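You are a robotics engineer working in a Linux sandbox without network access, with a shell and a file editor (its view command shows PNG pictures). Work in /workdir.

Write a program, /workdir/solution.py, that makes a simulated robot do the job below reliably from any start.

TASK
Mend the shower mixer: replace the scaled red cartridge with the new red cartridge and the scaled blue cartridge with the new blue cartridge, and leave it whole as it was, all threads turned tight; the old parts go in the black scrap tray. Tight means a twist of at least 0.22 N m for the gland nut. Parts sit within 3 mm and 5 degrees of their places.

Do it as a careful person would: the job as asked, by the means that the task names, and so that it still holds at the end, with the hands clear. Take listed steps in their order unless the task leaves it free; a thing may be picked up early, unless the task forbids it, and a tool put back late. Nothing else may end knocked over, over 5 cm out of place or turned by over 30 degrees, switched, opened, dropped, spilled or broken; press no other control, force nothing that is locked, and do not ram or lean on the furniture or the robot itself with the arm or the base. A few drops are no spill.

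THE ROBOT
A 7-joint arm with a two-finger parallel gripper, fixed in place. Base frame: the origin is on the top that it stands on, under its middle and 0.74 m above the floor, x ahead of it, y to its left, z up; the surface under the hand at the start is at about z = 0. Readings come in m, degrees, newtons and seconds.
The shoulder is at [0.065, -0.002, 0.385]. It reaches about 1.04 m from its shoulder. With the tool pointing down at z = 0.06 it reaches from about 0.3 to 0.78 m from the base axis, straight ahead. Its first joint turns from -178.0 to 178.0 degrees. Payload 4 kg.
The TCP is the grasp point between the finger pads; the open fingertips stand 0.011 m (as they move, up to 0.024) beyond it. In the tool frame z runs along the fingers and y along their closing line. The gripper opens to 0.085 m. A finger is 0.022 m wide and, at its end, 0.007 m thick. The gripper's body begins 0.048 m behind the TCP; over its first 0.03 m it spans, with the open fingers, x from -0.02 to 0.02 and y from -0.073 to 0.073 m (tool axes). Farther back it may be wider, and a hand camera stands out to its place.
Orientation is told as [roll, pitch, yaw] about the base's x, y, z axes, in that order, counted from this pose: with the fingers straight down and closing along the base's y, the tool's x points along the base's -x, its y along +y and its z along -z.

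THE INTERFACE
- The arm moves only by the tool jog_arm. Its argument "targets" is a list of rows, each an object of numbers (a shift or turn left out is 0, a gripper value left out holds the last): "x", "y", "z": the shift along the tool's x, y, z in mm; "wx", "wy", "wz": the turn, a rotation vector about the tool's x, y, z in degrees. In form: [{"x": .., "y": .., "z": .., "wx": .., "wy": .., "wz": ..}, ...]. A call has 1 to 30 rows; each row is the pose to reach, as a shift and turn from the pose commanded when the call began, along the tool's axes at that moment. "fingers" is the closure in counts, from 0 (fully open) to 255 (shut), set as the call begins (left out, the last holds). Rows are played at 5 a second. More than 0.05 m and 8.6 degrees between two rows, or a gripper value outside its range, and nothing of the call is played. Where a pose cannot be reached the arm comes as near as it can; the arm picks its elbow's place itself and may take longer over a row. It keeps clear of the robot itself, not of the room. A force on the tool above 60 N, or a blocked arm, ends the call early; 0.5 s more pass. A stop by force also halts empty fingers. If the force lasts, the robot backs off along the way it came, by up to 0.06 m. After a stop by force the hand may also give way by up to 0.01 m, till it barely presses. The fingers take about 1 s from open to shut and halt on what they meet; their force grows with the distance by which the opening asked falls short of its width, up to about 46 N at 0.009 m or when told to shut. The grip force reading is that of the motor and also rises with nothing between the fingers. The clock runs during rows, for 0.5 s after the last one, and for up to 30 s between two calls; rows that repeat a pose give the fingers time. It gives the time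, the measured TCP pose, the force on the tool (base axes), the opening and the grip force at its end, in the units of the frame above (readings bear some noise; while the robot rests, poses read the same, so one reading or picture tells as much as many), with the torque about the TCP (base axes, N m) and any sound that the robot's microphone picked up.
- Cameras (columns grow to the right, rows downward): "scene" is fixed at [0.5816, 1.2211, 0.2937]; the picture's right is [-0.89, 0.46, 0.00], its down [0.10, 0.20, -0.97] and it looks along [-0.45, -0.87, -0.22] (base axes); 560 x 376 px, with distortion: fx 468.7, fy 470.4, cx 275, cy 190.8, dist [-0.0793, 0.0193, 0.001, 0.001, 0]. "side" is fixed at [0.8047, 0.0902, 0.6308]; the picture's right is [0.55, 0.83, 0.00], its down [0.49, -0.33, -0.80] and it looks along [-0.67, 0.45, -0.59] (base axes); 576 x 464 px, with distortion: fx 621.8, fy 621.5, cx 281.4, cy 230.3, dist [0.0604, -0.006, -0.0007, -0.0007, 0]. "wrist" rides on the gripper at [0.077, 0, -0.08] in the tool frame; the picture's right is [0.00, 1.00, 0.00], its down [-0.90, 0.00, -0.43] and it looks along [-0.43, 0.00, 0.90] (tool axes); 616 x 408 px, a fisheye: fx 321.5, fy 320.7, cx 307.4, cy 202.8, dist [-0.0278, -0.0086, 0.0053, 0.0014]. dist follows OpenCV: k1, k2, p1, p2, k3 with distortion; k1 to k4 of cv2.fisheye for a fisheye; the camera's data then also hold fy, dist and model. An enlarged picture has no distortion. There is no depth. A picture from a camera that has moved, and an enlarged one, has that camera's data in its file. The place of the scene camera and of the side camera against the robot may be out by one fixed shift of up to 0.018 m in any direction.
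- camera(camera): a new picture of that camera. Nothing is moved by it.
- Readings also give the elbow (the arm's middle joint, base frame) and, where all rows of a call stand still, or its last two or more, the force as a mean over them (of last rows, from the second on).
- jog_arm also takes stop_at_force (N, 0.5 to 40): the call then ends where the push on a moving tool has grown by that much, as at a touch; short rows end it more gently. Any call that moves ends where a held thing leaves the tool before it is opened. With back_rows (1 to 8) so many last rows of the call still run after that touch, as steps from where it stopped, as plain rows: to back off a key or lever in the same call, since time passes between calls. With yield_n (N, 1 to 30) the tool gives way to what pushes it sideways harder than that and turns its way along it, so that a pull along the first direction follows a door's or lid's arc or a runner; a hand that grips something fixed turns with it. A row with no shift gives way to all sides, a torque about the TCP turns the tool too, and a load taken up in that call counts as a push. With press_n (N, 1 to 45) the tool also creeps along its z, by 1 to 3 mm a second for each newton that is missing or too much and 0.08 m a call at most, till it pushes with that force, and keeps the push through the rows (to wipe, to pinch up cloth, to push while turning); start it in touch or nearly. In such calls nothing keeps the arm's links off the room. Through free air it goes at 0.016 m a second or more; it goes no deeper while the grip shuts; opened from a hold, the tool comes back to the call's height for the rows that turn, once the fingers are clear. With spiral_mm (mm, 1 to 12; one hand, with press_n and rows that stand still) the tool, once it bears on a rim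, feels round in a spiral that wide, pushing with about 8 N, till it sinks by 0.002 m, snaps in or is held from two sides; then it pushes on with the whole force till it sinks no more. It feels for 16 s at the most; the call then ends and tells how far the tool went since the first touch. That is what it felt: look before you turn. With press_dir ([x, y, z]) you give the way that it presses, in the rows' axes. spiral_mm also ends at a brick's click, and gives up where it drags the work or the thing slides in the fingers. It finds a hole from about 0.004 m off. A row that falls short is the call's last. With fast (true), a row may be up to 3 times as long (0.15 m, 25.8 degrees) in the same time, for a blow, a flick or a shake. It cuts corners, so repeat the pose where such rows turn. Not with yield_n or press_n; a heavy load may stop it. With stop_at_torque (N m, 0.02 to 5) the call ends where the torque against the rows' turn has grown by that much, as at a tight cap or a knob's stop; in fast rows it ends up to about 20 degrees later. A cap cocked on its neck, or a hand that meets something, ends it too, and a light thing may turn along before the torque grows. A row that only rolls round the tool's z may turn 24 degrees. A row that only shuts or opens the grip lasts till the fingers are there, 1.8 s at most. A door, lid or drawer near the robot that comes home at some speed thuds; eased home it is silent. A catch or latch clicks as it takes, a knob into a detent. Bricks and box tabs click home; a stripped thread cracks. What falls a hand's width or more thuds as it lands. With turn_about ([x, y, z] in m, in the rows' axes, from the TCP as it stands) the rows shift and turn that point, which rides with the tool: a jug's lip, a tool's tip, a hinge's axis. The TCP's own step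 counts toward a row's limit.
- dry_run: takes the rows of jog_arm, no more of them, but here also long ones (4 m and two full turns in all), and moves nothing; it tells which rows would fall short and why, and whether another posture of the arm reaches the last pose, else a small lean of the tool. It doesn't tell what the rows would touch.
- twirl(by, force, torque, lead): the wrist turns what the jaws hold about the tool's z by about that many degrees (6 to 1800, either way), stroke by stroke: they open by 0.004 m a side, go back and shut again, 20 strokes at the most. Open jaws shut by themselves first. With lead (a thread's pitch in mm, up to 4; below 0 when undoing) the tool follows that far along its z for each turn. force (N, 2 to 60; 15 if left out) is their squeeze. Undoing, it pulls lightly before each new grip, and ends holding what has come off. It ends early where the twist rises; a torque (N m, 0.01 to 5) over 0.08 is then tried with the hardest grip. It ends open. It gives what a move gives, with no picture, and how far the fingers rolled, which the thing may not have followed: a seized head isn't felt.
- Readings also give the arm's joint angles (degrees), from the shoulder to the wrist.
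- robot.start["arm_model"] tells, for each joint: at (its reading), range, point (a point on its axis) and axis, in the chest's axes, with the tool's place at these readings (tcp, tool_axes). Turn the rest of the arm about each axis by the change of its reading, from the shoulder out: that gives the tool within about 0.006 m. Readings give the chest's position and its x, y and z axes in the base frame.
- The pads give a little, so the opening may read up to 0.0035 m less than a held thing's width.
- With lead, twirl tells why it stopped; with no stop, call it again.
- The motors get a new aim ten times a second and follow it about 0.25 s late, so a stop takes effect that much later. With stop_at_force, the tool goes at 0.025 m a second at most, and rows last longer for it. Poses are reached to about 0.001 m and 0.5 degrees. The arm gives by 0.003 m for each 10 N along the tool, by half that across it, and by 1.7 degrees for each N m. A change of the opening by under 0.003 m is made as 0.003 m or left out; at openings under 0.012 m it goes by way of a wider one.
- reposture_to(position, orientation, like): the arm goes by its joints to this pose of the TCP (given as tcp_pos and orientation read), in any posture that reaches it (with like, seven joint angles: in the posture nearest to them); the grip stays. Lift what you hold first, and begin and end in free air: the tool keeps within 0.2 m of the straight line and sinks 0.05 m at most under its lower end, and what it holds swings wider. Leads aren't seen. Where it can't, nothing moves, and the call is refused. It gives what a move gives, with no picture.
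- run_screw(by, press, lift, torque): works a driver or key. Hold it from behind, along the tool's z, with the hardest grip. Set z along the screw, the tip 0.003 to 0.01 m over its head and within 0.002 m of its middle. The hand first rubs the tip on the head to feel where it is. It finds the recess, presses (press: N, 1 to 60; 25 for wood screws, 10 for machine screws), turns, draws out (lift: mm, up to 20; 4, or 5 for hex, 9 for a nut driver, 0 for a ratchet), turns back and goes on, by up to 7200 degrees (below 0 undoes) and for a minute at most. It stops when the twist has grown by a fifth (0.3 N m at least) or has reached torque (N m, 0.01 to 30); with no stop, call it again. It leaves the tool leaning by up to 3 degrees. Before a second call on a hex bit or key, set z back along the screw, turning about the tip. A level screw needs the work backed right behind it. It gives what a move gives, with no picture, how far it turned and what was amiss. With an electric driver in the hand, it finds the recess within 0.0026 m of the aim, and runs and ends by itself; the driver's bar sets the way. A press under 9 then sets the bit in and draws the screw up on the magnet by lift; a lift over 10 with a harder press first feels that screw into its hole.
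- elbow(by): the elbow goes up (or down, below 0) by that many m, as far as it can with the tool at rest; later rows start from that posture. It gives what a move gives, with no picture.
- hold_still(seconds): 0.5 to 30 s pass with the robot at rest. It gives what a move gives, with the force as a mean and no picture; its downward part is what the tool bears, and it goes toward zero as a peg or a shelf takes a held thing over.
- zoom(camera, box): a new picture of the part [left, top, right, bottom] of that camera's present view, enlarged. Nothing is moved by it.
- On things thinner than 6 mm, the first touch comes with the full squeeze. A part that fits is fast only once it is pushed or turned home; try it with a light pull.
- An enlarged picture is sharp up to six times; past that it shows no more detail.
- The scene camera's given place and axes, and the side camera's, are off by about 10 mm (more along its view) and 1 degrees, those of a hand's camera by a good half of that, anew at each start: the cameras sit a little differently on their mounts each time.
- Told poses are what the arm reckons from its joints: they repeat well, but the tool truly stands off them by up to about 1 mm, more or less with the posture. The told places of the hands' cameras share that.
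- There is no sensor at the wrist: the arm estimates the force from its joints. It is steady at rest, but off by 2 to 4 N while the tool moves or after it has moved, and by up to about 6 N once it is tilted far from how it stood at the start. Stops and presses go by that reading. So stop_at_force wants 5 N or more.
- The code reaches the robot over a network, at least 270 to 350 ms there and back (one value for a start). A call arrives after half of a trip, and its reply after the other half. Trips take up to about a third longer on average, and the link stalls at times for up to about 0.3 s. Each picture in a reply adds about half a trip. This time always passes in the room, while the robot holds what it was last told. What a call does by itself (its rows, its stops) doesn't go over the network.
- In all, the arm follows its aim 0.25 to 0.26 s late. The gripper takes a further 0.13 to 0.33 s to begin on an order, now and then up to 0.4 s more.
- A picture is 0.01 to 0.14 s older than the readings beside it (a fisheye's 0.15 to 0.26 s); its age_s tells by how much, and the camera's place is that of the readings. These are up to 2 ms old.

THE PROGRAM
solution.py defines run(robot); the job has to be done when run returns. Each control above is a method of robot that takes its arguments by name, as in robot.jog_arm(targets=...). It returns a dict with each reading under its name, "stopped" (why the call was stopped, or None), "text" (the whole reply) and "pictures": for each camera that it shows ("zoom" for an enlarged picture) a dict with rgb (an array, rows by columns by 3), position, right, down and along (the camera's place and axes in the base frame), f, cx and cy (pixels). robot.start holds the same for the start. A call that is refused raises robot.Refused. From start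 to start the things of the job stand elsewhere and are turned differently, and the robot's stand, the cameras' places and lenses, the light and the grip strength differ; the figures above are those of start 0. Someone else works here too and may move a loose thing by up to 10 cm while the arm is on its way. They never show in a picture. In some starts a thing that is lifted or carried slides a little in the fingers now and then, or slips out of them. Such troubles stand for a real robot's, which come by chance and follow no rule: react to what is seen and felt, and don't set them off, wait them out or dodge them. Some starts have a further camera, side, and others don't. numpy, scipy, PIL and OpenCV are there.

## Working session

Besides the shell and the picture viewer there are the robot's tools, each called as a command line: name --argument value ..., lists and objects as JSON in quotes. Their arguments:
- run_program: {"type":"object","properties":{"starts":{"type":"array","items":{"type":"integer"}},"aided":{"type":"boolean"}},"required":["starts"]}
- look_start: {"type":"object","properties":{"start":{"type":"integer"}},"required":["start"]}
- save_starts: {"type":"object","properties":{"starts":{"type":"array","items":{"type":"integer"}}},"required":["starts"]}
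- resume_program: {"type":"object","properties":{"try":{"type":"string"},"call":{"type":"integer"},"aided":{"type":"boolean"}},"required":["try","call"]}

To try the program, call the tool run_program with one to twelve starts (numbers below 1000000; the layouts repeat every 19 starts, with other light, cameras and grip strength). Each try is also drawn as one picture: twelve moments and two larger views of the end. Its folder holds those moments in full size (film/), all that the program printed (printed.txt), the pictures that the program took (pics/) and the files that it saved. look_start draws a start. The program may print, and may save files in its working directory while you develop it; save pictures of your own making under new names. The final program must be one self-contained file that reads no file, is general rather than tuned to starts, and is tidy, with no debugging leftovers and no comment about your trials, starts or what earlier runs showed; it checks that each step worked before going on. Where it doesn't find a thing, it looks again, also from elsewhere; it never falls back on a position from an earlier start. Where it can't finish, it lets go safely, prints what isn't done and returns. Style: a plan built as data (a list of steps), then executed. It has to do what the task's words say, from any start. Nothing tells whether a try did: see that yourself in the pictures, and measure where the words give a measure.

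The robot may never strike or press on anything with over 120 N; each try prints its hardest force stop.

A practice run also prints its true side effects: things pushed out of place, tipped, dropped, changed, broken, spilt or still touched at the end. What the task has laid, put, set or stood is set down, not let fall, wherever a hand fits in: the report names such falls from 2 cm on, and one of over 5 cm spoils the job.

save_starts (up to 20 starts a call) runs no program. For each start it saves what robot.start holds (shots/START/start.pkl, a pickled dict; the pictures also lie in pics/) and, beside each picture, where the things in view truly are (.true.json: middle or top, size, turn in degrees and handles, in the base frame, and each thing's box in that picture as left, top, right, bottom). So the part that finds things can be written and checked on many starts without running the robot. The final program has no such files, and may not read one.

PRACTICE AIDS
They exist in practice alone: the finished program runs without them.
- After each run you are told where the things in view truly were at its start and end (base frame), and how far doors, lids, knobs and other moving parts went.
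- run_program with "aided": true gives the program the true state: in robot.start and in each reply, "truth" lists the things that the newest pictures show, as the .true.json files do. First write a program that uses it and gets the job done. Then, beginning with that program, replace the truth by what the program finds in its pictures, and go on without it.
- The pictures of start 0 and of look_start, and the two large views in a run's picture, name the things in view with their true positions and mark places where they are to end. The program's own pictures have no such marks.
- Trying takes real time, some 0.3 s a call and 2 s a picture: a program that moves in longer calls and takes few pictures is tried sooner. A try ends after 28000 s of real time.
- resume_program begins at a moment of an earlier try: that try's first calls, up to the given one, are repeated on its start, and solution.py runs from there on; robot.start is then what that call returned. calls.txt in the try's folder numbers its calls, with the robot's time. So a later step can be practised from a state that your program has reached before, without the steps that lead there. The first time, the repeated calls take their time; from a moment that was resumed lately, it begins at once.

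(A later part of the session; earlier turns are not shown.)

run_program --starts '[609,610,611,612,613,620,621,622,623,624,625,626]' --aided false

```text
start 609: the program ran to its end; ended at 1039 s after 373 calls; force stops 0; side effects: none; picture: runs/019_start609/film.png
truly, at the start (base frame, m): shower mixer body middle [0.556, 0.469, 0.03], turned 87.0 degrees; new red cartridge middle [0.462, 0.177, 0.043], turned 105.0 degrees; new blue cartridge middle [0.394, 0.213, 0.043], turned -71.0 degrees; cover plate middle [0.556, 0.469, 0.076], turned 87.0 degrees; gland nut middle [0.553, 0.419, 0.06], turned 87.0 degrees; red topped handle middle [0.553, 0.419, 0.101], turned 87.0 degrees; gland nut middle [0.559, 0.519, 0.06], turned 87.0 degrees; blue topped handle middle [0.559, 0.519, 0.101], turned 87.0 degrees; black scrap tray top [0.464, 0.715, 0.004], turned 77.0 degrees; cartridge board middle [0.394, 0.167, 0.01], turned 95.0 degrees
truly, at the end (base frame, m): shower mixer body middle [0.556, 0.469, 0.03], turned 87.0 degrees; new red cartridge middle [0.554, 0.419, 0.075], turned 116.0 degrees; new blue cartridge middle [0.559, 0.519, 0.075], turned 15.0 degrees; cover plate middle [0.556, 0.468, 0.076], turned 87.0 degrees; gland nut middle [0.553, 0.419, 0.06], turned -137.0 degrees; red topped handle middle [0.553, 0.419, 0.101], turned 38.0 degrees; gland nut middle [0.559, 0.519, 0.06], turned -139.0 degrees; blue topped handle middle [0.559, 0.519, 0.101], turned 86.0 degrees; scaled red cartridge middle [0.457, 0.689, 0.039], turned 136.0 degrees; scaled blue cartridge middle [0.468, 0.736, 0.039], turned 150.0 degrees; black scrap tray top [0.464, 0.715, 0.004], turned 77.0 degrees; cartridge board middle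 [0.394, 0.167, 0.01], turned 95.0 degrees
truly, parts that move: brown carton back bottom flap turns from 90 (shut) to 0 (open) degrees: 0 at the start, 0 to 0 on the way, 0 at the end; brown carton right bottom flap turns from 90 (shut) to 0 (open) degrees: -0 at the start, -0 to -0 on the way, -0 at the end; brown carton back wall turns from 90 (shut) to 0 (open) degrees: 178 at the start, 178 to 178 on the way, 178 at the end; brown carton left bottom flap turns from 90 (shut) to 0 (open) degrees: 0 at the start, 0 to 0 on the way, 0 at the end; brown carton front bottom flap turns from 90 (shut) to 0 (open) degrees: 0 at the start, 0 to 0 on the way, 0 at the end; brown carton left wall turns from 90 (shut) to 0 (open) degrees: 2 at the start, 2 to 2 on the way, 2 at the end
remove red handle: the load slipped
remove cover plate: the load slipped
The mixer is mended.

start 610: the program ran to its end; ended at 841 s after 318 calls; force stops 0; side effects: none; picture: runs/019_start610/film.png
truly, at the start (base frame, m): shower mixer body middle [0.461, 0.45, 0.03], turned -149.0 degrees; new red cartridge middle [0.781, 0.445, 0.043], turned -24.0 degrees; new blue cartridge middle [0.683, 0.376, 0.043], turned 147.0 degrees; cover plate middle [0.461, 0.45, 0.076], turned -149.0 degrees; gland nut middle [0.504, 0.476, 0.06], turned -149.0 degrees; red topped handle middle [0.504, 0.476, 0.101], turned -149.0 degrees; gland nut middle [0.418, 0.424, 0.06], turned -149.0 degrees; blue topped handle middle [0.418, 0.424, 0.101], turned -149.0 degrees; black scrap tray top [0.228, 0.408, 0.004], turned -152.0 degrees; mixer leaflet middle [0.365, 0.008, 0.133], turned -170.0 degrees
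truly, at the end (base frame, m): shower mixer body middle [0.461, 0.45, 0.03], turned -148.0 degrees; new red cartridge middle [0.504, 0.477, 0.075], turned -53.0 degrees; new blue cartridge middle [0.419, 0.424, 0.075], turned 164.0 degrees; cover plate middle [0.461, 0.451, 0.076], turned -149.0 degrees; gland nut middle [0.504, 0.476, 0.06], turned -10.0 degrees; red topped handle middle [0.504, 0.476, 0.101], turned -148.0 degrees; gland nut middle [0.419, 0.424, 0.06], turned -24.0 degrees; blue topped handle middle [0.419, 0.424, 0.101], turned -149.0 degrees; scaled red cartridge middle [0.25, 0.421, 0.039], turned -121.0 degrees; scaled blue cartridge middle [0.207, 0.396, 0.039], turned -120.0 degrees; black scrap tray top [0.228, 0.408, 0.004], turned -152.0 degrees; scrap tray middle [0.228, 0.408, 0.014], turned -152.0 degrees
truly, parts that move: brown carton back bottom flap turns from 90 (shut) to 0 (open) degrees: 0 at the start, 0 to 0 on the way, 0 at the end
The mixer is mended.

start 611: the program ran to its end; ended at 1038 s after 386 calls; force stops 0; side effects: none; picture: runs/019_start611/film.png
truly, at the start (base frame, m): shower mixer body middle [0.233, 0.524, 0.03], turned 80.0 degrees; new red cartridge middle [0.319, 0.18, 0.043], turned -97.0 degrees; new blue cartridge middle [0.461, 0.323, 0.011], turned 100.0 degrees; cover plate middle [0.233, 0.524, 0.076], turned 80.0 degrees; gland nut middle [0.224, 0.474, 0.06], turned 80.0 degrees; red topped handle middle [0.224, 0.474, 0.101], turned 80.0 degrees; gland nut middle [0.241, 0.573, 0.06], turned 80.0 degrees; blue topped handle middle [0.241, 0.573, 0.101], turned 80.0 degrees; black scrap tray top [0.24, 0.792, 0.004], turned 69.0 degrees; cartridge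 board middle [0.26, 0.204, 0.01], turned 97.0 degrees; mixer leaflet middle [-0.058, 0.565, 0.133], turned 76.0 degrees
truly, at the end (base frame, m): shower mixer body middle [0.233, 0.524, 0.03], turned 79.0 degrees; new red cartridge middle [0.224, 0.475, 0.075], turned -63.0 degrees; new blue cartridge middle [0.243, 0.573, 0.075], turned 42.0 degrees; cover plate middle [0.232, 0.524, 0.076], turned 79.0 degrees; gland nut middle [0.224, 0.475, 0.06], turned -111.0 degrees; red topped handle middle [0.224, 0.475, 0.101], turned 170.0 degrees; gland nut middle [0.242, 0.573, 0.06], turned -145.0 degrees; blue topped handle middle [0.242, 0.573, 0.101], turned 80.0 degrees; scaled red cartridge middle [0.229, 0.766, 0.039], turned 135.0 degrees; scaled blue cartridge middle [0.248, 0.813, 0.039], turned 132.0 degrees; black scrap tray top [0.24, 0.792, 0.004], turned 69.0 degrees; mixer leaflet middle [-0.058, 0.565, 0.133], turned 76.0 degrees; cartridge board middle [0.26, 0.204, 0.01], turned 97.0 degrees
truly, parts that move: brown carton back bottom flap turns from 90 (shut) to 0 (open) degrees: 0 at the start, 0 to 0 on the way, 0 at the end; brown carton right bottom flap turns from 90 (shut) to 0 (open) degrees: -0 at the start, -0 to -0 on the way, -0 at the end; brown carton front bottom flap turns from 90 (shut) to 0 (open) degrees: 0 at the start, 0 to 0 on the way, 0 at the end; brown carton left bottom flap turns from 90 (shut) to 0 (open) degrees: 0 at the start, 0 to 0 on the way, 0 at the end
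remove cover plate: the load slipped
fit red handle: the fingers missed the red handle
The mixer is mended.

start 612: the program ran to its end; ended at 739 s after 214 calls; force stops 0; side effects: none; picture: runs/019_start612/film.png
truly, at the start (base frame, m): shower mixer body middle [0.588, 0.11, 0.03], turned -177.0 degrees; new red cartridge middle [0.888, -0.033, 0.043], turned -58.0 degrees; new blue cartridge middle [0.841, 0.011, 0.043], turned -120.0 degrees; cover plate middle [0.588, 0.11, 0.076], turned -177.0 degrees; gland nut middle [0.638, 0.113, 0.06], turned -177.0 degrees; red topped handle middle [0.638, 0.113, 0.101], turned -177.0 degrees; gland nut middle [0.538, 0.107, 0.06], turned -177.0 degrees; blue topped handle middle [0.538, 0.107, 0.101], turned -177.0 degrees; black scrap tray top [0.378, 0.215, 0.004], turned 145.0 degrees; scrap tray middle [0.378, 0.215, 0.014], turned 145.0 degrees; mixer leaflet middle [0.5, -0.177, 0.133], turned 127.0 degrees
truly, at the end (base frame, m): shower mixer body middle [0.588, 0.11, 0.03], turned -177.0 degrees; new red cartridge middle [0.341, 0.486, 0.035], turned -48.0 degrees; new blue cartridge middle [0.841, 0.011, 0.043], turned -120.0 degrees; cover plate middle [0.538, 0.277, 0.005], turned 150.0 degrees; gland nut middle [0.282, 0.352, 0.011], turned 30.0 degrees; red topped handle middle [0.642, -0.009, 0.018], turned 165.0 degrees; gland nut middle [0.538, 0.107, 0.06], turned -176.0 degrees; blue topped handle middle [0.373, 0.396, 0.018], turned -135.0 degrees; scaled red cartridge middle [0.398, 0.201, 0.039], turned -158.0 degrees; scaled blue cartridge middle [0.538, 0.107, 0.075], turned -177.0 degrees; black scrap tray top [0.378, 0.215, 0.004], turned 145.0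 degrees; scrap tray middle [0.378, 0.215, 0.014], turned 145.0 degrees
truly, parts that move: brown carton back bottom flap turns from 90 (shut) to 0 (open) degrees: 0 at the start, 0 to 0 on the way, 0 at the end; brown carton front bottom flap turns from 90 (shut) to 0 (open) degrees: 0 at the start, 0 to 0 on the way, 0 at the end; brown carton left bottom flap turns from 90 (shut) to 0 (open) degrees: 0 at the start, 0 to 0 on the way, 0 at the end
scrap scaled red cartridge: the load slipped
fit new red cartridge: the new red cartridge does not go on
fit new red cartridge: the new red cartridge was stopped above its seat
fit new red cartridge: something is under the new red cartridge
fit new red cartridge: the new red cartridge does not go on
fit new red cartridge: the new red cartridge does not go on
fit new red cartridge: something is under the new red cartridge
fit new red cartridge: the new red cartridge does not go on
fit new red cartridge: the new red cartridge does not go on
Not done: fit new red cartridge; fit red gland nut; tighten red gland nut; remove blue gland nut; scrap scaled blue cartridge; fit new blue cartridge; fit blue gland nut; tighten blue gland nut; fit cover plate; fit red handle; fit blue handle; inspect scrap tray; inspect mixer

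start 613: the program ran to its end; ended at 889 s after 336 calls; force stops 0; side effects: none; picture: runs/019_start613/film.png
truly, at the start (base frame, m): shower mixer body middle [0.368, 0.478, 0.03], turned 118.0 degrees; new red cartridge middle [0.489, 0.148, 0.043], turned 119.0 degrees; new blue cartridge middle [0.522, 0.253, 0.043], turned -89.0 degrees; cover plate middle [0.368, 0.478, 0.076], turned 118.0 degrees; gland nut middle [0.392, 0.434, 0.06], turned 118.0 degrees; red topped handle middle [0.392, 0.434, 0.101], turned 118.0 degrees; gland nut middle [0.345, 0.522, 0.06], turned 118.0 degrees; blue topped handle middle [0.345, 0.522, 0.101], turned 118.0 degrees; black scrap tray top [0.415, 0.713, 0.004], turned 119.0 degrees; mixer leaflet middle [0.024, 0.587, 0.133], turned 93.0 degrees
truly, at the end (base frame, m): shower mixer body middle [0.367, 0.477, 0.03], turned 118.0 degrees; new red cartridge middle [0.39, 0.433, 0.075], turned 146.0 degrees; new blue cartridge middle [0.344, 0.522, 0.075], turned -61.0 degrees; cover plate middle [0.367, 0.478, 0.076], turned 117.0 degrees; gland nut middle [0.39, 0.433, 0.06], turned -107.0 degrees; red topped handle middle [0.39, 0.433, 0.101], turned 117.0 degrees; gland nut middle [0.344, 0.522, 0.06], turned -90.0 degrees; blue topped handle middle [0.344, 0.522, 0.101], turned 117.0 degrees; scaled red cartridge middle [0.427, 0.693, 0.039], turned 165.0 degrees; scaled blue cartridge middle [0.403, 0.736, 0.039], turned -150.0 degrees; black scrap tray top [0.415, 0.714, 0.004], turned 119.0 degrees; mixer leaflet middle [0.024, 0.587, 0.133], turned 93.0 degrees; cartridge board middle [0.412, 0.167, 0.01], turned 85.0 degrees
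The mixer is mended.

start 620: the program ran to its end; ended at 875 s after 331 calls; force stops 0; side effects: none; picture: runs/019_start620/film.png
truly, at the start (base frame, m): shower mixer body middle [0.159, 0.518, 0.03], turned 91.0 degrees; new red cartridge middle [0.303, 0.157, 0.043], turned -120.0 degrees; new blue cartridge middle [0.355, 0.349, 0.035], turned -82.0 degrees; cover plate middle [0.159, 0.518, 0.076], turned 91.0 degrees; gland nut middle [0.16, 0.468, 0.06], turned 91.0 degrees; red topped handle middle [0.16, 0.468, 0.101], turned 91.0 degrees; gland nut middle [0.158, 0.568, 0.06], turned 91.0 degrees; blue topped handle middle [0.158, 0.568, 0.101], turned 91.0 degrees; black scrap tray top [0.176, 0.792, 0.004], turned 103.0 degrees; mixer leaflet middle [-0.071, 0.576, 0.133], turned 87.0 degrees; cartridge board middle [0.222, 0.212, 0.01], turned 87.0 degrees; scrap tray middle [0.176, 0.792, 0.014], turned 103.0 degrees
truly, at the end (base frame, m): shower mixer body middle [0.159, 0.518, 0.03], turned 91.0 degrees; new red cartridge middle [0.161, 0.468, 0.075], turned -74.0 degrees; new blue cartridge middle [0.159, 0.568, 0.075], turned -52.0 degrees; cover plate middle [0.159, 0.518, 0.076], turned 91.0 degrees; gland nut middle [0.16, 0.468, 0.06], turned -145.0 degrees; red topped handle middle [0.16, 0.468, 0.101], turned 92.0 degrees; gland nut middle [0.159, 0.568, 0.06], turned -132.0 degrees; blue topped handle middle [0.159, 0.568, 0.101], turned 91.0 degrees; scaled red cartridge middle [0.182, 0.768, 0.039], turned -150.0 degrees; scaled blue cartridge middle [0.171, 0.814, 0.039], turned -121.0 degrees; black scrap tray top [0.176, 0.792, 0.004], turned 103.0 degrees; mixer leaflet middle [-0.071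, 0.576, 0.133], turned 87.0 degrees
The mixer is mended.

start 621: the program ran to its end; ended at 977 s after 347 calls; force stops 0; side effects: none; picture: runs/019_start621/film.png
truly, at the start (base frame, m): shower mixer body middle [0.452, 0.49, 0.03], turned 80.0 degrees; new red cartridge middle [0.313, 0.103, 0.043], turned 46.0 degrees; new blue cartridge middle [0.485, 0.139, 0.035], turned 179.0 degrees; cover plate middle [0.452, 0.49, 0.076], turned 80.0 degrees; gland nut middle [0.443, 0.441, 0.06], turned 80.0 degrees; red topped handle middle [0.443, 0.441, 0.101], turned 80.0 degrees; gland nut middle [0.461, 0.539, 0.06], turned 80.0 degrees; blue topped handle middle [0.461, 0.539, 0.101], turned 80.0 degrees; black scrap tray top [0.293, 0.637, 0.004], turned 89.0 degrees; mixer leaflet middle [0.073, 0.513, 0.133], turned 97.0 degrees; cartridge board middle [0.306, 0.123, 0.01], turned 78.0 degrees; scrap tray middle [0.293, 0.637, 0.014], turned 89.0 degrees
truly, at the end (base frame, m): shower mixer body middle [0.452, 0.49, 0.03], turned 80.0 degrees; new red cartridge middle [0.443, 0.441, 0.075], turned 65.0 degrees; new blue cartridge middle [0.461, 0.539, 0.075], turned -144.0 degrees; cover plate middle [0.451, 0.49, 0.076], turned 80.0 degrees; gland nut middle [0.443, 0.441, 0.06], turned -53.0 degrees; red topped handle middle [0.443, 0.441, 0.101], turned 80.0 degrees; gland nut middle [0.461, 0.539, 0.06], turned -40.0 degrees; blue topped handle middle [0.461, 0.539, 0.101], turned 78.0 degrees; scaled red cartridge middle [0.293, 0.613, 0.039], turned 105.0 degrees; scaled blue cartridge middle [0.293, 0.664, 0.039], turned 89.0 degrees; black scrap tray top [0.293, 0.638, 0.004], turned 89.0 degrees; mixer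 leaflet middle [0.073, 0.513, 0.133], turned 97.0 degrees; scrap tray middle [0.293, 0.638, 0.014], turned 89.0 degrees; cartridge board middle [0.306, 0.123, 0.01], turned 78.0 degrees
remove blue handle: the load slipped
The mixer is mended.

start 622: the program ran to its end; ended at 903 s after 341 calls; force stops 0; side effects: none; picture: runs/019_start622/film.png
truly, at the start (base frame, m): shower mixer body middle [0.515, 0.489, 0.03], turned 79.0 degrees; new red cartridge middle [0.548, 0.161, 0.043], turned -105.0 degrees; new blue cartridge middle [0.452, 0.269, 0.043], turned -99.0 degrees; cover plate middle [0.515, 0.489, 0.076], turned 79.0 degrees; gland nut middle [0.505, 0.44, 0.06], turned 79.0 degrees; red topped handle middle [0.505, 0.44, 0.101], turned 79.0 degrees; gland nut middle [0.525, 0.538, 0.06], turned 79.0 degrees; blue topped handle middle [0.525, 0.538, 0.101], turned 79.0 degrees; black scrap tray top [0.387, 0.786, 0.004], turned 56.0 degrees; mixer leaflet middle [0.073, 0.559, 0.133], turned 78.0 degrees
truly, at the end (base frame, m): shower mixer body middle [0.515, 0.489, 0.03], turned 79.0 degrees; new red cartridge middle [0.505, 0.44, 0.075], turned -72.0 degrees; new blue cartridge middle [0.525, 0.538, 0.075], turned -80.0 degrees; cover plate middle [0.515, 0.489, 0.076], turned 79.0 degrees; red topped handle middle [0.505, 0.44, 0.101], turned 78.0 degrees; blue topped handle middle [0.525, 0.538, 0.101], turned 78.0 degrees; scaled red cartridge middle [0.373, 0.766, 0.039], turned 150.0 degrees; scaled blue cartridge middle [0.396, 0.807, 0.039], turned 120.0 degrees; black scrap tray top [0.387, 0.786, 0.004], turned 56.0 degrees; cartridge board middle [0.455, 0.22, 0.01], turned 91.0 degrees
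The mixer is mended.

start 623: the program ran to its end; ended at 914 s after 345 calls; force stops 0; side effects: none; picture: runs/019_start623/film.png
truly, at the start (base frame, m): shower mixer body middle [0.29, 0.483, 0.03], turned 74.0 degrees; new red cartridge middle [0.377, 0.173, 0.043], turned -22.0 degrees; new blue cartridge middle [0.431, 0.228, 0.043], turned 17.0 degrees; cover plate middle [0.29, 0.483, 0.076], turned 74.0 degrees; gland nut middle [0.276, 0.435, 0.06], turned 74.0 degrees; red topped handle middle [0.276, 0.435, 0.101], turned 74.0 degrees; gland nut middle [0.304, 0.531, 0.06], turned 74.0 degrees; blue topped handle middle [0.304, 0.531, 0.101], turned 74.0 degrees; black scrap tray top [0.373, 0.718, 0.004], turned 80.0 degrees; cartridge board middle [0.365, 0.197, 0.01], turned 82.0 degrees
truly, at the end (base frame, m): shower mixer body middle [0.289, 0.483, 0.03], turned 74.0 degrees; new red cartridge middle [0.276, 0.436, 0.075], turned 5.0 degrees; new blue cartridge middle [0.303, 0.532, 0.075], turned 45.0 degrees; cover plate middle [0.289, 0.484, 0.076], turned 74.0 degrees; gland nut middle [0.275, 0.435, 0.06], turned -134.0 degrees; red topped handle middle [0.275, 0.435, 0.101], turned 74.0 degrees; gland nut middle [0.304, 0.531, 0.06], turned -146.0 degrees; blue topped handle middle [0.304, 0.531, 0.101], turned 74.0 degrees; scaled red cartridge middle [0.369, 0.695, 0.039], turned 135.0 degrees; scaled blue cartridge middle [0.376, 0.74, 0.039], turned 135.0 degrees; black scrap tray top [0.373, 0.719, 0.004], turned 80.0 degrees; mixer leaflet middle [0.016, 0.527, 0.133], turned 110.0 degrees; cartridge board middle [0.365, 0.197, 0.01], turned 82.0 degrees
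truly, parts that move: brown carton back bottom flap turns from 90 (shut) to 0 (open) degrees: 0 at the start, 0 to 0 on the way, 0 at the end; brown carton right bottom flap turns from 90 (shut) to 0 (open) degrees: -0 at the start, -0 to -0 on the way, -0 at the end; brown carton back wall turns from 90 (shut) to 0 (open) degrees: 178 at the start, 178 to 178 on the way, 178 at the end; brown carton left wall turns from 90 (shut) to 0 (open) degrees: 2 at the start, 2 to 2 on the way, 2 at the end
fit red gland nut: the fingers missed the red gland nut
The mixer is mended.

start 624: the program ran to its end; ended at 856 s after 323 calls; force stops 0; side effects: none; picture: runs/019_start624/film.png
truly, at the start (base frame, m): shower mixer body middle [0.393, 0.473, 0.03], turned -177.0 degrees; new red cartridge middle [0.637, 0.434, 0.043], turned -44.0 degrees; new blue cartridge middle [0.585, 0.563, 0.043], turned 60.0 degrees; cover plate middle [0.393, 0.473, 0.076], turned -177.0 degrees; gland nut middle [0.443, 0.475, 0.06], turned -177.0 degrees; red topped handle middle [0.443, 0.475, 0.101], turned -177.0 degrees; gland nut middle [0.343, 0.471, 0.06], turned -177.0 degrees; blue topped handle middle [0.343, 0.471, 0.101], turned -177.0 degrees; black scrap tray top [0.15, 0.421, 0.004], turned -174.0 degrees; scrap tray middle [0.15, 0.421, 0.014], turned -174.0 degrees; mixer leaflet middle [0.391, 0.096, 0.133], turned 169.0 degrees
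truly, at the end (base frame, m): shower mixer body middle [0.394, 0.473, 0.03], turned -177.0 degrees; new red cartridge middle [0.444, 0.476, 0.075], turned -26.0 degrees; new blue cartridge middle [0.344, 0.471, 0.075], turned 47.0 degrees; cover plate middle [0.394, 0.474, 0.076], turned -177.0 degrees; gland nut middle [0.443, 0.476, 0.06], turned -23.0 degrees; red topped handle middle [0.443, 0.476, 0.101], turned -177.0 degrees; gland nut middle [0.344, 0.471, 0.06], turned -37.0 degrees; blue topped handle middle [0.344, 0.471, 0.101], turned -177.0 degrees; scaled red cartridge middle [0.175, 0.425, 0.039], turned -151.0 degrees; scaled blue cartridge middle [0.126, 0.419, 0.039], turned -150.0 degrees; black scrap tray top [0.15, 0.422, 0.004], turned -174.0 degrees; scrap tray middle [0.15, 0.422, 0.014], turned -174.0 degrees; mixer leaflet middle [0.391, 0.096, 0.133], turned 169.0 degrees
truly, parts that move: iron heat dial turns from 0 (shut) to 270 (open) degrees: 0 at the start, 0 to 0 on the way, 0 at the end; brown carton right bottom flap turns from 90 (shut) to 0 (open) degrees: -0 at the start, -0 to -0 on the way, -0 at the end; brown carton back bottom flap turns from 90 (shut) to 0 (open) degrees: 0 at the start, 0 to 0 on the way, 0 at the end; brown carton left bottom flap turns from 90 (shut) to 0 (open) degrees: 0 at the start, 0 to 0 on the way, 0 at the end; brown carton front bottom flap turns from 90 (shut) to 0 (open) degrees: 0 at the start, 0 to 0 on the way, 0 at the end
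The mixer is mended.

start 625: the program ran to its end; ended at 932 s after 346 calls; force stops 0; side effects: none; picture: runs/019_start625/film.png
truly, at the start (base frame, m): shower mixer body middle [0.314, 0.521, 0.03], turned 64.0 degrees; new red cartridge middle [0.402, 0.187, 0.043], turned 153.0 degrees; new blue cartridge middle [0.411, 0.266, 0.043], turned 86.0 degrees; cover plate middle [0.314, 0.521, 0.076], turned 64.0 degrees; gland nut middle [0.292, 0.476, 0.06], turned 64.0 degrees; red topped handle middle [0.292, 0.476, 0.101], turned 64.0 degrees; gland nut middle [0.336, 0.566, 0.06], turned 64.0 degrees; blue topped handle middle [0.336, 0.566, 0.101], turned 64.0 degrees; black scrap tray top [0.378, 0.781, 0.004], turned 96.0 degrees; mixer leaflet middle [0.045, 0.53, 0.133], turned 98.0 degrees
truly, at the end (base frame, m): shower mixer body middle [0.314, 0.521, 0.03], turned 64.0 degrees; new red cartridge middle [0.293, 0.476, 0.075], turned -172.0 degrees; new blue cartridge middle [0.336, 0.566, 0.075], turned 108.0 degrees; cover plate middle [0.314, 0.522, 0.076], turned 64.0 degrees; gland nut middle [0.292, 0.476, 0.06], turned -159.0 degrees; red topped handle middle [0.292, 0.476, 0.101], turned 63.0 degrees; gland nut middle [0.336, 0.566, 0.06], turned -157.0 degrees; blue topped handle middle [0.336, 0.566, 0.101], turned 63.0 degrees; scaled red cartridge middle [0.381, 0.754, 0.039], turned 120.0 degrees; scaled blue cartridge middle [0.375, 0.802, 0.039], turned 179.0 degrees; black scrap tray top [0.378, 0.781, 0.004], turned 96.0 degrees; mixer leaflet middle [0.045, 0.53, 0.133], turned 98.0 degrees; cartridge board middle [0.405, 0.213, 0.01], turned 65.0 degrees
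The mixer is mended.

start 626: the program ran to its end; ended at 922 s after 348 calls; force stops 0; side effects: none; picture: runs/019_start626/film.png
truly, at the start (base frame, m): shower mixer body middle [0.482, 0.525, 0.03], turned 70.0 degrees; new red cartridge middle [0.554, 0.156, 0.043], turned -113.0 degrees; new blue cartridge middle [0.58, 0.234, 0.035], turned 132.0 degrees; cover plate middle [0.482, 0.525, 0.076], turned 70.0 degrees; gland nut middle [0.464, 0.478, 0.06], turned 70.0 degrees; red topped handle middle [0.464, 0.478, 0.101], turned 70.0 degrees; gland nut middle [0.499, 0.572, 0.06], turned 70.0 degrees; blue topped handle middle [0.499, 0.572, 0.101], turned 70.0 degrees; black scrap tray top [0.396, 0.764, 0.004], turned 61.0 degrees; cartridge board middle [0.417, 0.211, 0.01], turned 89.0 degrees
truly, at the end (base frame, m): shower mixer body middle [0.48, 0.525, 0.03], turned 69.0 degrees; new red cartridge middle [0.463, 0.479, 0.075], turned -75.0 degrees; new blue cartridge middle [0.498, 0.572, 0.075], turned 157.0 degrees; cover plate middle [0.48, 0.526, 0.076], turned 69.0 degrees; gland nut middle [0.462, 0.479, 0.06], turned -156.0 degrees; red topped handle middle [0.462, 0.479, 0.101], turned 69.0 degrees; gland nut middle [0.498, 0.572, 0.06], turned -156.0 degrees; blue topped handle middle [0.498, 0.572, 0.101], turned 69.0 degrees; scaled red cartridge middle [0.381, 0.74, 0.039], turned 120.0 degrees; scaled blue cartridge middle [0.402, 0.784, 0.039], turned 120.0 degrees; black scrap tray top [0.396, 0.764, 0.004], turned 61.0 degrees; cartridge board middle [0.417, 0.211, 0.01], turned 89.0 degrees
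truly, parts that move: brown carton back bottom flap turns from 90 (shut) to 0 (open) degrees: 0 at the start, 0 to 0 on the way, 0 at the end; brown carton front bottom flap turns from 90 (shut) to 0 (open) degrees: 0 at the start, 0 to 0 on the way, 0 at the end; brown carton left bottom flap turns from 90 (shut) to 0 (open) degrees: 0 at the start, 0 to 0 on the way, 0 at the end
The mixer is mended.
```

```bash
cd /workdir && grep -l BUG runs/019_*/log.txt; grep -n '^==' runs/019_start612/log.txt | head -20; sed -n '/== scrap scaled red/,$p' runs/019_start612/log.txt | cut -c1-230 | head -90
```

```text
1:== survey mixer #0 t0.0 real0
12:== find scrap tray #16 t34.8 real134
14:== map_table mixer #16 t34.8 real140
15:== find new red cartridge #16 t34.8 real140
17:== find new blue cartridge #16 t34.8 real151
19:== remove red handle #16 t34.8 real168
32:== remove blue handle #29 t84.9 real363
45:== remove cover plate #42 t119.4 real526
57:== remove red gland nut #56 t155.7 real661
79:== scrap scaled red cartridge #87 t252.4 real1059
104:== fit new red cartridge #113 t334.5 real1303
== scrap scaled red cartridge #87 t252.4 real1059
  look #89 t258.0 p[638.0, 114.0, 168.0] roll-53 lean0
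    track #89 mixer: s0.77 w0.47 n759 [588.2, 110.2, 0.2] y-176.7 t0.1 d[0.1, -0.2, -0.2] r[-0.0, -0.0, -0.0]  cpu0
    settle #89 scaled red cartridge: s0.66 w0.36 n139 [637.9, 113.2, 40.3] y-176.7 t0.1 d[-0.2, 0.1, 0.1] r[-0.0, -0.0, 0.0]  cpu0
  feel #90 [637.9, 113.3, 102.3] -> False p[638.0, 113.7, 101.9] roll-53 lean0.2 F[-0.1, -0.7, 2.5] Tz0.12 gap0.0275
!! scrap scaled red cartridge: the load slipped
  feel #93 [638.0, 113.5, 207.4] -> False p[638.0, 113.5, 207.3] roll-53 lean0.4 F[2.1, 0.0, -1.6] Tz-0.12 gap0.0
  look #95 t274.2 p[639.0, 113.0, 200.0] roll-110 lean0
  look #97 t277.7 p[638.0, 113.0, 200.0] roll0 lean0
  look #100 t284.2 p[638.0, 113.0, 201.0] roll110 lean0
    settle #100 scaled red cartridge: s0.73 w1.28 n416 [637.7, 113.2, 39.8] y-176.8 t0.1   cpu0
    pin_down #100 scaled red cartridge: s0.73 w1.28 n416 [637.7, 113.2, 39.8] y-176.8 t0.1   cpu14
  EXAMINED scaled red cartridge s0.73 w1.28 n416 [637.7, 113.2, 39.8] y-176.8 t0.1 []
  look #102 t303.6 p[638.0, 113.0, 168.0] roll67 lean0
    track #102 mixer: s0.79 w0.49 n799 [587.7, 110.4, 0.4] y-176.8 t0.0 d[-0.1, 0.5, 0.6] r[0.0, 0.0, 0.0]  cpu0
    settle #102 scaled red cartridge: s0.71 w0.41 n139 [637.7, 113.9, 40.5] y-176.8 t0.0 d[0.1, 0.2, 0.1] r[0.0, 0.0, -0.0]  cpu0
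  feel #103 [637.7, 113.9, 102.5] -> False p[637.7, 113.8, 102.6] roll67 lean0.2 F[0.1, -1.4, 2.9] Tz0.27 gap0.0284
  feel #105 [637.7, 113.9, 207.1] -> False p[637.2, 114.4, 207.2] roll67 lean0.2 F[-1.1, 0.2, 1.0] Tz-0.05 gap0.0121
  look #107 t319.4 p[398.0, 201.0, 207.0] roll59 lean0
    in_hand #107 scaled red cartridge: s0.77 w0.36 n59 [397.8, 200.0, 144.5] y-165.1 t1.0 d[-0.0, -1.1, -0.2] r[-0.6, -0.0, -0.0]  cpu0
    track #107 scrap tray: s0.81 w0.51 n124 [378.2, 215.7, -0.3] y145.0 t0.0 d[0.4, 0.2, 2.9] r[-0.0, 0.0, -0.1]  cpu0
  feel #109 [398.7, 201.6, 56.0] -> True p[398.3, 201.7, 66.2] roll60 lean0.5 F[-0.9, 0.2, 1.8] Tz0.07 gap0.0121
  look #113 t334.5 p[399.0, 201.0, 168.0] roll60 lean1
    track #113 scrap tray: s0.84 w0.54 n134 [378.2, 215.6, -0.7] y145.0 t0.0 d[0.0, -0.1, -0.4] r[-0.0, -0.0, 0.0]  cpu0
    track #113 scaled red cartridge: s0.77 w0.47 n151 [397.9, 201.9, 4.1] y-165.0 t0.0 d[-0.8, 0.5, 0.4] r[-0.0, 0.0, 0.0]  cpu0
== fit new red cartridge #113 t334.5 real1303
  look #115 t339.9 p[887.0, -32.0, 170.0] roll-16 lean30
    track #115 new red cartridge: s0.59 w0.29 n144 [888.8, -31.6, 8.1] y0.0 t0.0 d[1.2, 0.8, -1.1] r[0.0, -0.0, 0.0]  cpu0
  feel #116 [888.8, -31.6, 70.1] -> False p[889.5, -31.2, 70.3] roll-16 lean30.0 F[-2.7, -3.1, 2.5] Tz0.42 gap0.0284
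  feel #118 [888.8, -31.6, 207.2] -> False p[889.3, -31.7, 208.8] roll-16 lean30.0 F[-1.2, -1.3, -0.9] Tz0.1 gap0.0117
  look #121 t361.4 p[620.0, 130.0, 208.0] roll-70 lean30
    track #121 mixer: s0.87 w0.57 n206 [589.4, 109.8, 0.2] y-176.8 t0.0 d[1.7, -0.6, -0.2] r[0.0, -0.0, -0.0]  cpu0
    in_hand #122 new red cartridge: s0.29 w-0.01 n33 [619.7, 130.3, 145.9] y-26.8 t0.5 d[0.6, -0.5, -0.1] r[-0.2, -0.3, 0.0]  cpu0
  feel #124 [639.7, 112.2, 126.4] -> False p[640.3, 112.4, 126.6] roll-67 lean30.1 F[0.1, 1.3, 0.4] Tz-0.09 gap0.0117
  feel #125 [639.7, 112.2, 95.4] -> True p[640.0, 112.5, 125.2] roll-67 lean30.2 F[-0.3, -1.8, 1.9] Tz0.11 gap0.0117
  SPIRAL t: 388.0 tcp_pos: [0.6399, 0.1124, 0.125] orientation: [-0.5, 30.1, 136.5] force: [-0.3, -4.8, 8.4] mean force: [-0.24, -2.97, 8.48] torque: [-0.03, 0.21, 0.05] finger_gap: 0.0117 grasp_force: 42.2 joint angles: [32.9, 51
  feel #127 [639.9, 112.4, 95.4] -> True p[639.4, 112.9, 125.1] roll-67 lean30.3 F[2.1, -3.0, 1.5] Tz-0.09 gap0.0117
  SPIRAL t: 406.9 tcp_pos: [0.639, 0.1131, 0.1245] orientation: [-0.6, 30.2, 138.8] force: [2.4, -4.1, 8.9] mean force: [0.26, -3.37, 8.62] torque: [0.07, 0.28, 0.11] finger_gap: 0.0117 grasp_force: 42.1 joint angles: [34.2, 51.5,
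  feel #129 [639.0, 113.1, 95.4] -> True p[638.3, 114.2, 124.6] roll-67 lean30.0 F[0.5, -2.5, 3.1] Tz0.03 gap0.0117
!! fit new red cartridge: the new red cartridge does not go on
  feel #131 [639.0, 113.1, 207.3] -> False p[637.8, 114.3, 207.1] roll-67 lean29.9 F[-0.9, 0.7, 0.9] Tz-0.1 gap0.0117
  look #133 t415.9 p[620.0, 131.0, 208.0] roll-71 lean30
    track #133 mixer: s0.85 w0.55 n214 [588.9, 109.9, 0.4] y-176.9 t0.0 d[-0.5, 0.1, 0.2] r[-0.0, 0.0, -0.1]  cpu0
    in_hand #134 new red cartridge: s0.24 w-0.04 n32 [618.7, 131.5, 144.7] y-28.0 t0.5 d[0.0, 0.1, -0.7] r[-0.0, -0.0, -0.0]  cpu0
  feel #136 [639.3, 112.2, 126.6] -> True p[639.8, 112.5, 143.1] roll-66 lean29.9 F[-1.5, -1.3, 2.7] Tz0.28 gap0.0117
!! fit new red cartridge: the new red cartridge was stopped above its seat
  feel #138 [639.3, 112.2, 207.2] -> False p[639.3, 111.6, 207.1] roll-67 lean29.9 F[0.4, -0.9, 0.4] Tz0.04 gap0.0117
  look #140 t430.4 p[508.0, 202.0, 208.0] roll-102 lean30
    in_hand #140 new red cartridge: s0.19 w-0.06 n34 [507.5, 202.4, 145.2] y-44.8 t0.2 d[0.0, -0.1, -0.0] r[0.0, 0.0, 0.0]  cpu0
    bare True [507.5, 202.5, 0.0] y-45.0 t0.0
  feel #141 [507.8, 202.0, 52.2] -> True p[507.8, 201.4, 84.2] roll-102 lean30.2 F[0.3, 0.9, 3.4] Tz-0.07 gap0.0117
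!! fit new red cartridge: something is under the new red cartridge
  feel #143 [507.8, 202.0, 207.2] -> False p[507.7, 201.7, 207.2] roll-102 lean30.2 F[0.6, -2.0, 0.9] Tz-0.07 gap0.0117
  look #145 t447.3 p[620.0, 130.0, 207.0] roll-70 lean30
    track #145 mixer: s0.87 w0.57 n201 [589.2, 110.0, 0.5] y-176.9 t0.0 d[0.3, 0.1, 0.1] r[-0.0, -0.0, 0.0]  cpu0
    in_hand #146 new red cartridge: s0.25 w-0.03 n33 [619.5, 129.9, 145.2] y-27.1 t0.0 d[-0.0, 0.0, 0.3] r[-0.0, -0.0, 0.0]  cpu0
  feel #148 [639.5, 112.3, 126.7] -> False p[639.8, 112.4, 127.0] roll-67 lean30.2 F[-0.6, -1.5, 3.1] Tz0.24 gap0.0117
  feel #149 [639.5, 112.3, 95.7] -> True p[640.4, 111.8, 123.9] roll-67 lean30.1 F[-0.4, -1.4, 3.1] Tz0.15 gap0.0117
  SPIRAL t: 474.2 tcp_pos: [0.6398, 0.1123, 0.1234] orientation: [-0.2, 30.2, 136.6] force: [-0.6, -3.1, 8.5] mean force: [-0.67, -2.19, 9.0] torque: [0.04, 0.22, 0.24] finger_gap: 0.0117 grasp_force: 41.7 joint angles: [36.0, 52.
  feel #151 [639.8, 112.3, 95.7] -> True p[639.7, 112.5, 123.4] roll-68 lean30.5 F[-0.3, -3.6, 2.0] Tz0.13 gap0.0117
  SPIRAL t: 493.0 tcp_pos: [0.6405, 0.1126, 0.1232] orientation: [0.0, 29.9, 137.1] force: [-3.5, -2.3, 7.0] mean force: [-0.38, -2.77, 8.95] torque: [-0.08, 0.07, 0.13] finger_gap: 0.0117 grasp_force: 41.7 joint angles: [36.5, 52
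  feel #153 [640.5, 112.6, 95.7] -> True p[640.7, 112.9, 123.2] roll-67 lean29.9 F[-2.2, -3.4, 0.1] Tz0.2 gap0.0117
!! fit new red cartridge: the new red cartridge does not go on
  feel #155 [640.5, 112.6, 207.3] -> False p[640.3, 112.7, 207.0] roll-67 lean29.8 F[-0.9, -1.1, -0.2] Tz0.06 gap0.0117
  look #157 t501.8 p[620.0, 129.0, 207.0] roll-69 lean30
    track #157 mixer: s0.85 w0.55 n195 [589.1, 109.9, 0.2] y-176.8 t0.0 d[-0.1, -0.1, -0.2] r[0.0, 0.0, 0.1]  cpu0
    in_hand #158 new red cartridge: s0.35 w0.03 n34 [619.6, 129.5, 144.8] y-26.0 t0.3 d[-0.1, -0.0, 0.4] r[0.0, -0.0, 0.0]  cpu0
  feel #160 [639.5, 112.3, 126.5] -> False p[639.0, 112.5, 126.4] roll-66 lean30.1 F[1.1, -0.2, 1.8] Tz0.02 gap0.0117
  feel #161 [639.5, 112.3, 95.5] -> True p[640.1, 112.4, 123.2] roll-67 lean29.8 F[-1.0, -0.6, 1.6] Tz0.2 gap0.0117
  SPIRAL t: 528.5 tcp_pos: [0.6399, 0.1126, 0.123] orientation: [0.0, 29.9, 136.8] force: [-2.6, -4.4, 10.0] mean force: [-0.27, -2.44, 8.09] torque: [-0.04, 0.13, 0.17] finger_gap: 0.0117 grasp_force: 41.4 joint angles: [38.1, 53
  feel #163 [639.9, 112.6, 95.5] -> True p[640.1, 112.3, 122.9] roll-67 lean29.6 F[-3.7, -1.1, 0.2] Tz0.28 gap0.0117
  SPIRAL t: 547.5 tcp_pos: [0.6409, 0.1124, 0.123] orientation: [-0.1, 29.9, 136.8] force: [-2.8, -0.8, 7.4] mean force: [-1.56, -2.03, 8.3] torque: [0.01, 0.24, 0.07] finger_gap: 0.0117 grasp_force: 41.8 joint angles: [38.6, 53.4
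  feel #165 [640.9, 112.4, 95.5] -> True p[640.8, 112.4, 122.9] roll-67 lean29.8 F[-1.4, 0.0, -0.6] Tz0.08 gap0.0117
!! fit new red cartridge: the new red cartridge does not go on
  feel #167 [640.9, 112.4, 207.3] -> False p[640.8, 111.4, 206.9] roll-67 lean29.8 F[0.9, -1.0, -0.2] Tz-0.14 gap0.0117
  look #169 t557.0 p[671.0, 217.0, 207.0] roll-61 lean30
    in_hand #169 new red cartridge: s0.33 w0.02 n34 [670.9, 217.6, 144.6] y-14.0 t0.2 d[0.2, -0.1, -0.1] r[-0.0, 0.0, -0.0]  cpu0
    bare True [672.5, 217.5, 0.0] y-15.0 t0.0
  feel #170 [673.0, 217.2, 52.2] -> True p[673.7, 216.6, 82.7] roll-61 lean30.0 F[0.8, -2.8, 3.2] Tz0.27 gap0.0117
!! fit new red cartridge: something is under the new red cartridge
  feel #172 [673.0, 217.2, 207.2] -> False p[673.4, 217.5, 206.8] roll-62 lean30.0 F[-1.2, 0.3, 1.7] Tz-0.09 gap0.0117
  look #174 t573.7 p[620.0, 130.0, 208.0] roll-69 lean30
    track #174 mixer: s0.90 w0.60 n205 [589.2, 110.1, 0.2] y-176.9 t0.0 d[0.1, 0.2, -0.0] r[0.0, -0.0, -0.1]  cpu0
    in_hand #175 new red cartridge: s0.36 w0.03 n34 [619.8, 130.0, 145.4] y-26.6 t0.1 d[0.2, -0.2, 0.2] r[-0.0, -0.0, -0.0]  cpu0
  feel #177 [639.5, 112.4, 126.5] -> False p[640.1, 111.7, 126.2] roll-67 lean29.9 F[0.6, -0.4, 1.2] Tz0.11 gap0.0117
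  feel #178 [639.5, 112.4, 95.5] -> True p[640.1, 112.3, 122.5] roll-67 lean29.9 F[-0.1, -2.1, 2.4] Tz0.21 gap0.0117
  SPIRAL t: 600.3 tcp_pos: [0.6397, 0.1132, 0.1224] orientation: [0.3, 30.4, 137.0] force: [-1.9, -4.4, 11.6] mean force: [-1.0, -2.56, 8.29] torque: [-0.02, 0.36, 0.15] finger_gap: 0.0117 grasp_force: 41.8 joint angles: [40.5, 54
  feel #180 [639.7, 113.2, 95.5] -> True p[639.4, 113.3, 122.4] roll-67 lean30.3 F[1.1, -3.6, 0.1] Tz0.08 gap0.0117
  SPIRAL t: 619.5 tcp_pos: [0.6394, 0.1133, 0.122] orientation: [-0.4, 30.4, 139.1] force: [0.9, -1.8, 4.9] mean force: [-0.19, -3.5, 7.91] torque: [-0.09, 0.1, 0.07] finger_gap: 0.0117 grasp_force: 41.6 joint angles: [41.0, 53.6,
  feel #182 [639.4, 113.3, 95.5] -> True p[639.4, 113.3, 122.2] roll-67 lean30.4 F[2.3, -2.5, 1.8] Tz0.01 gap0.0117
```

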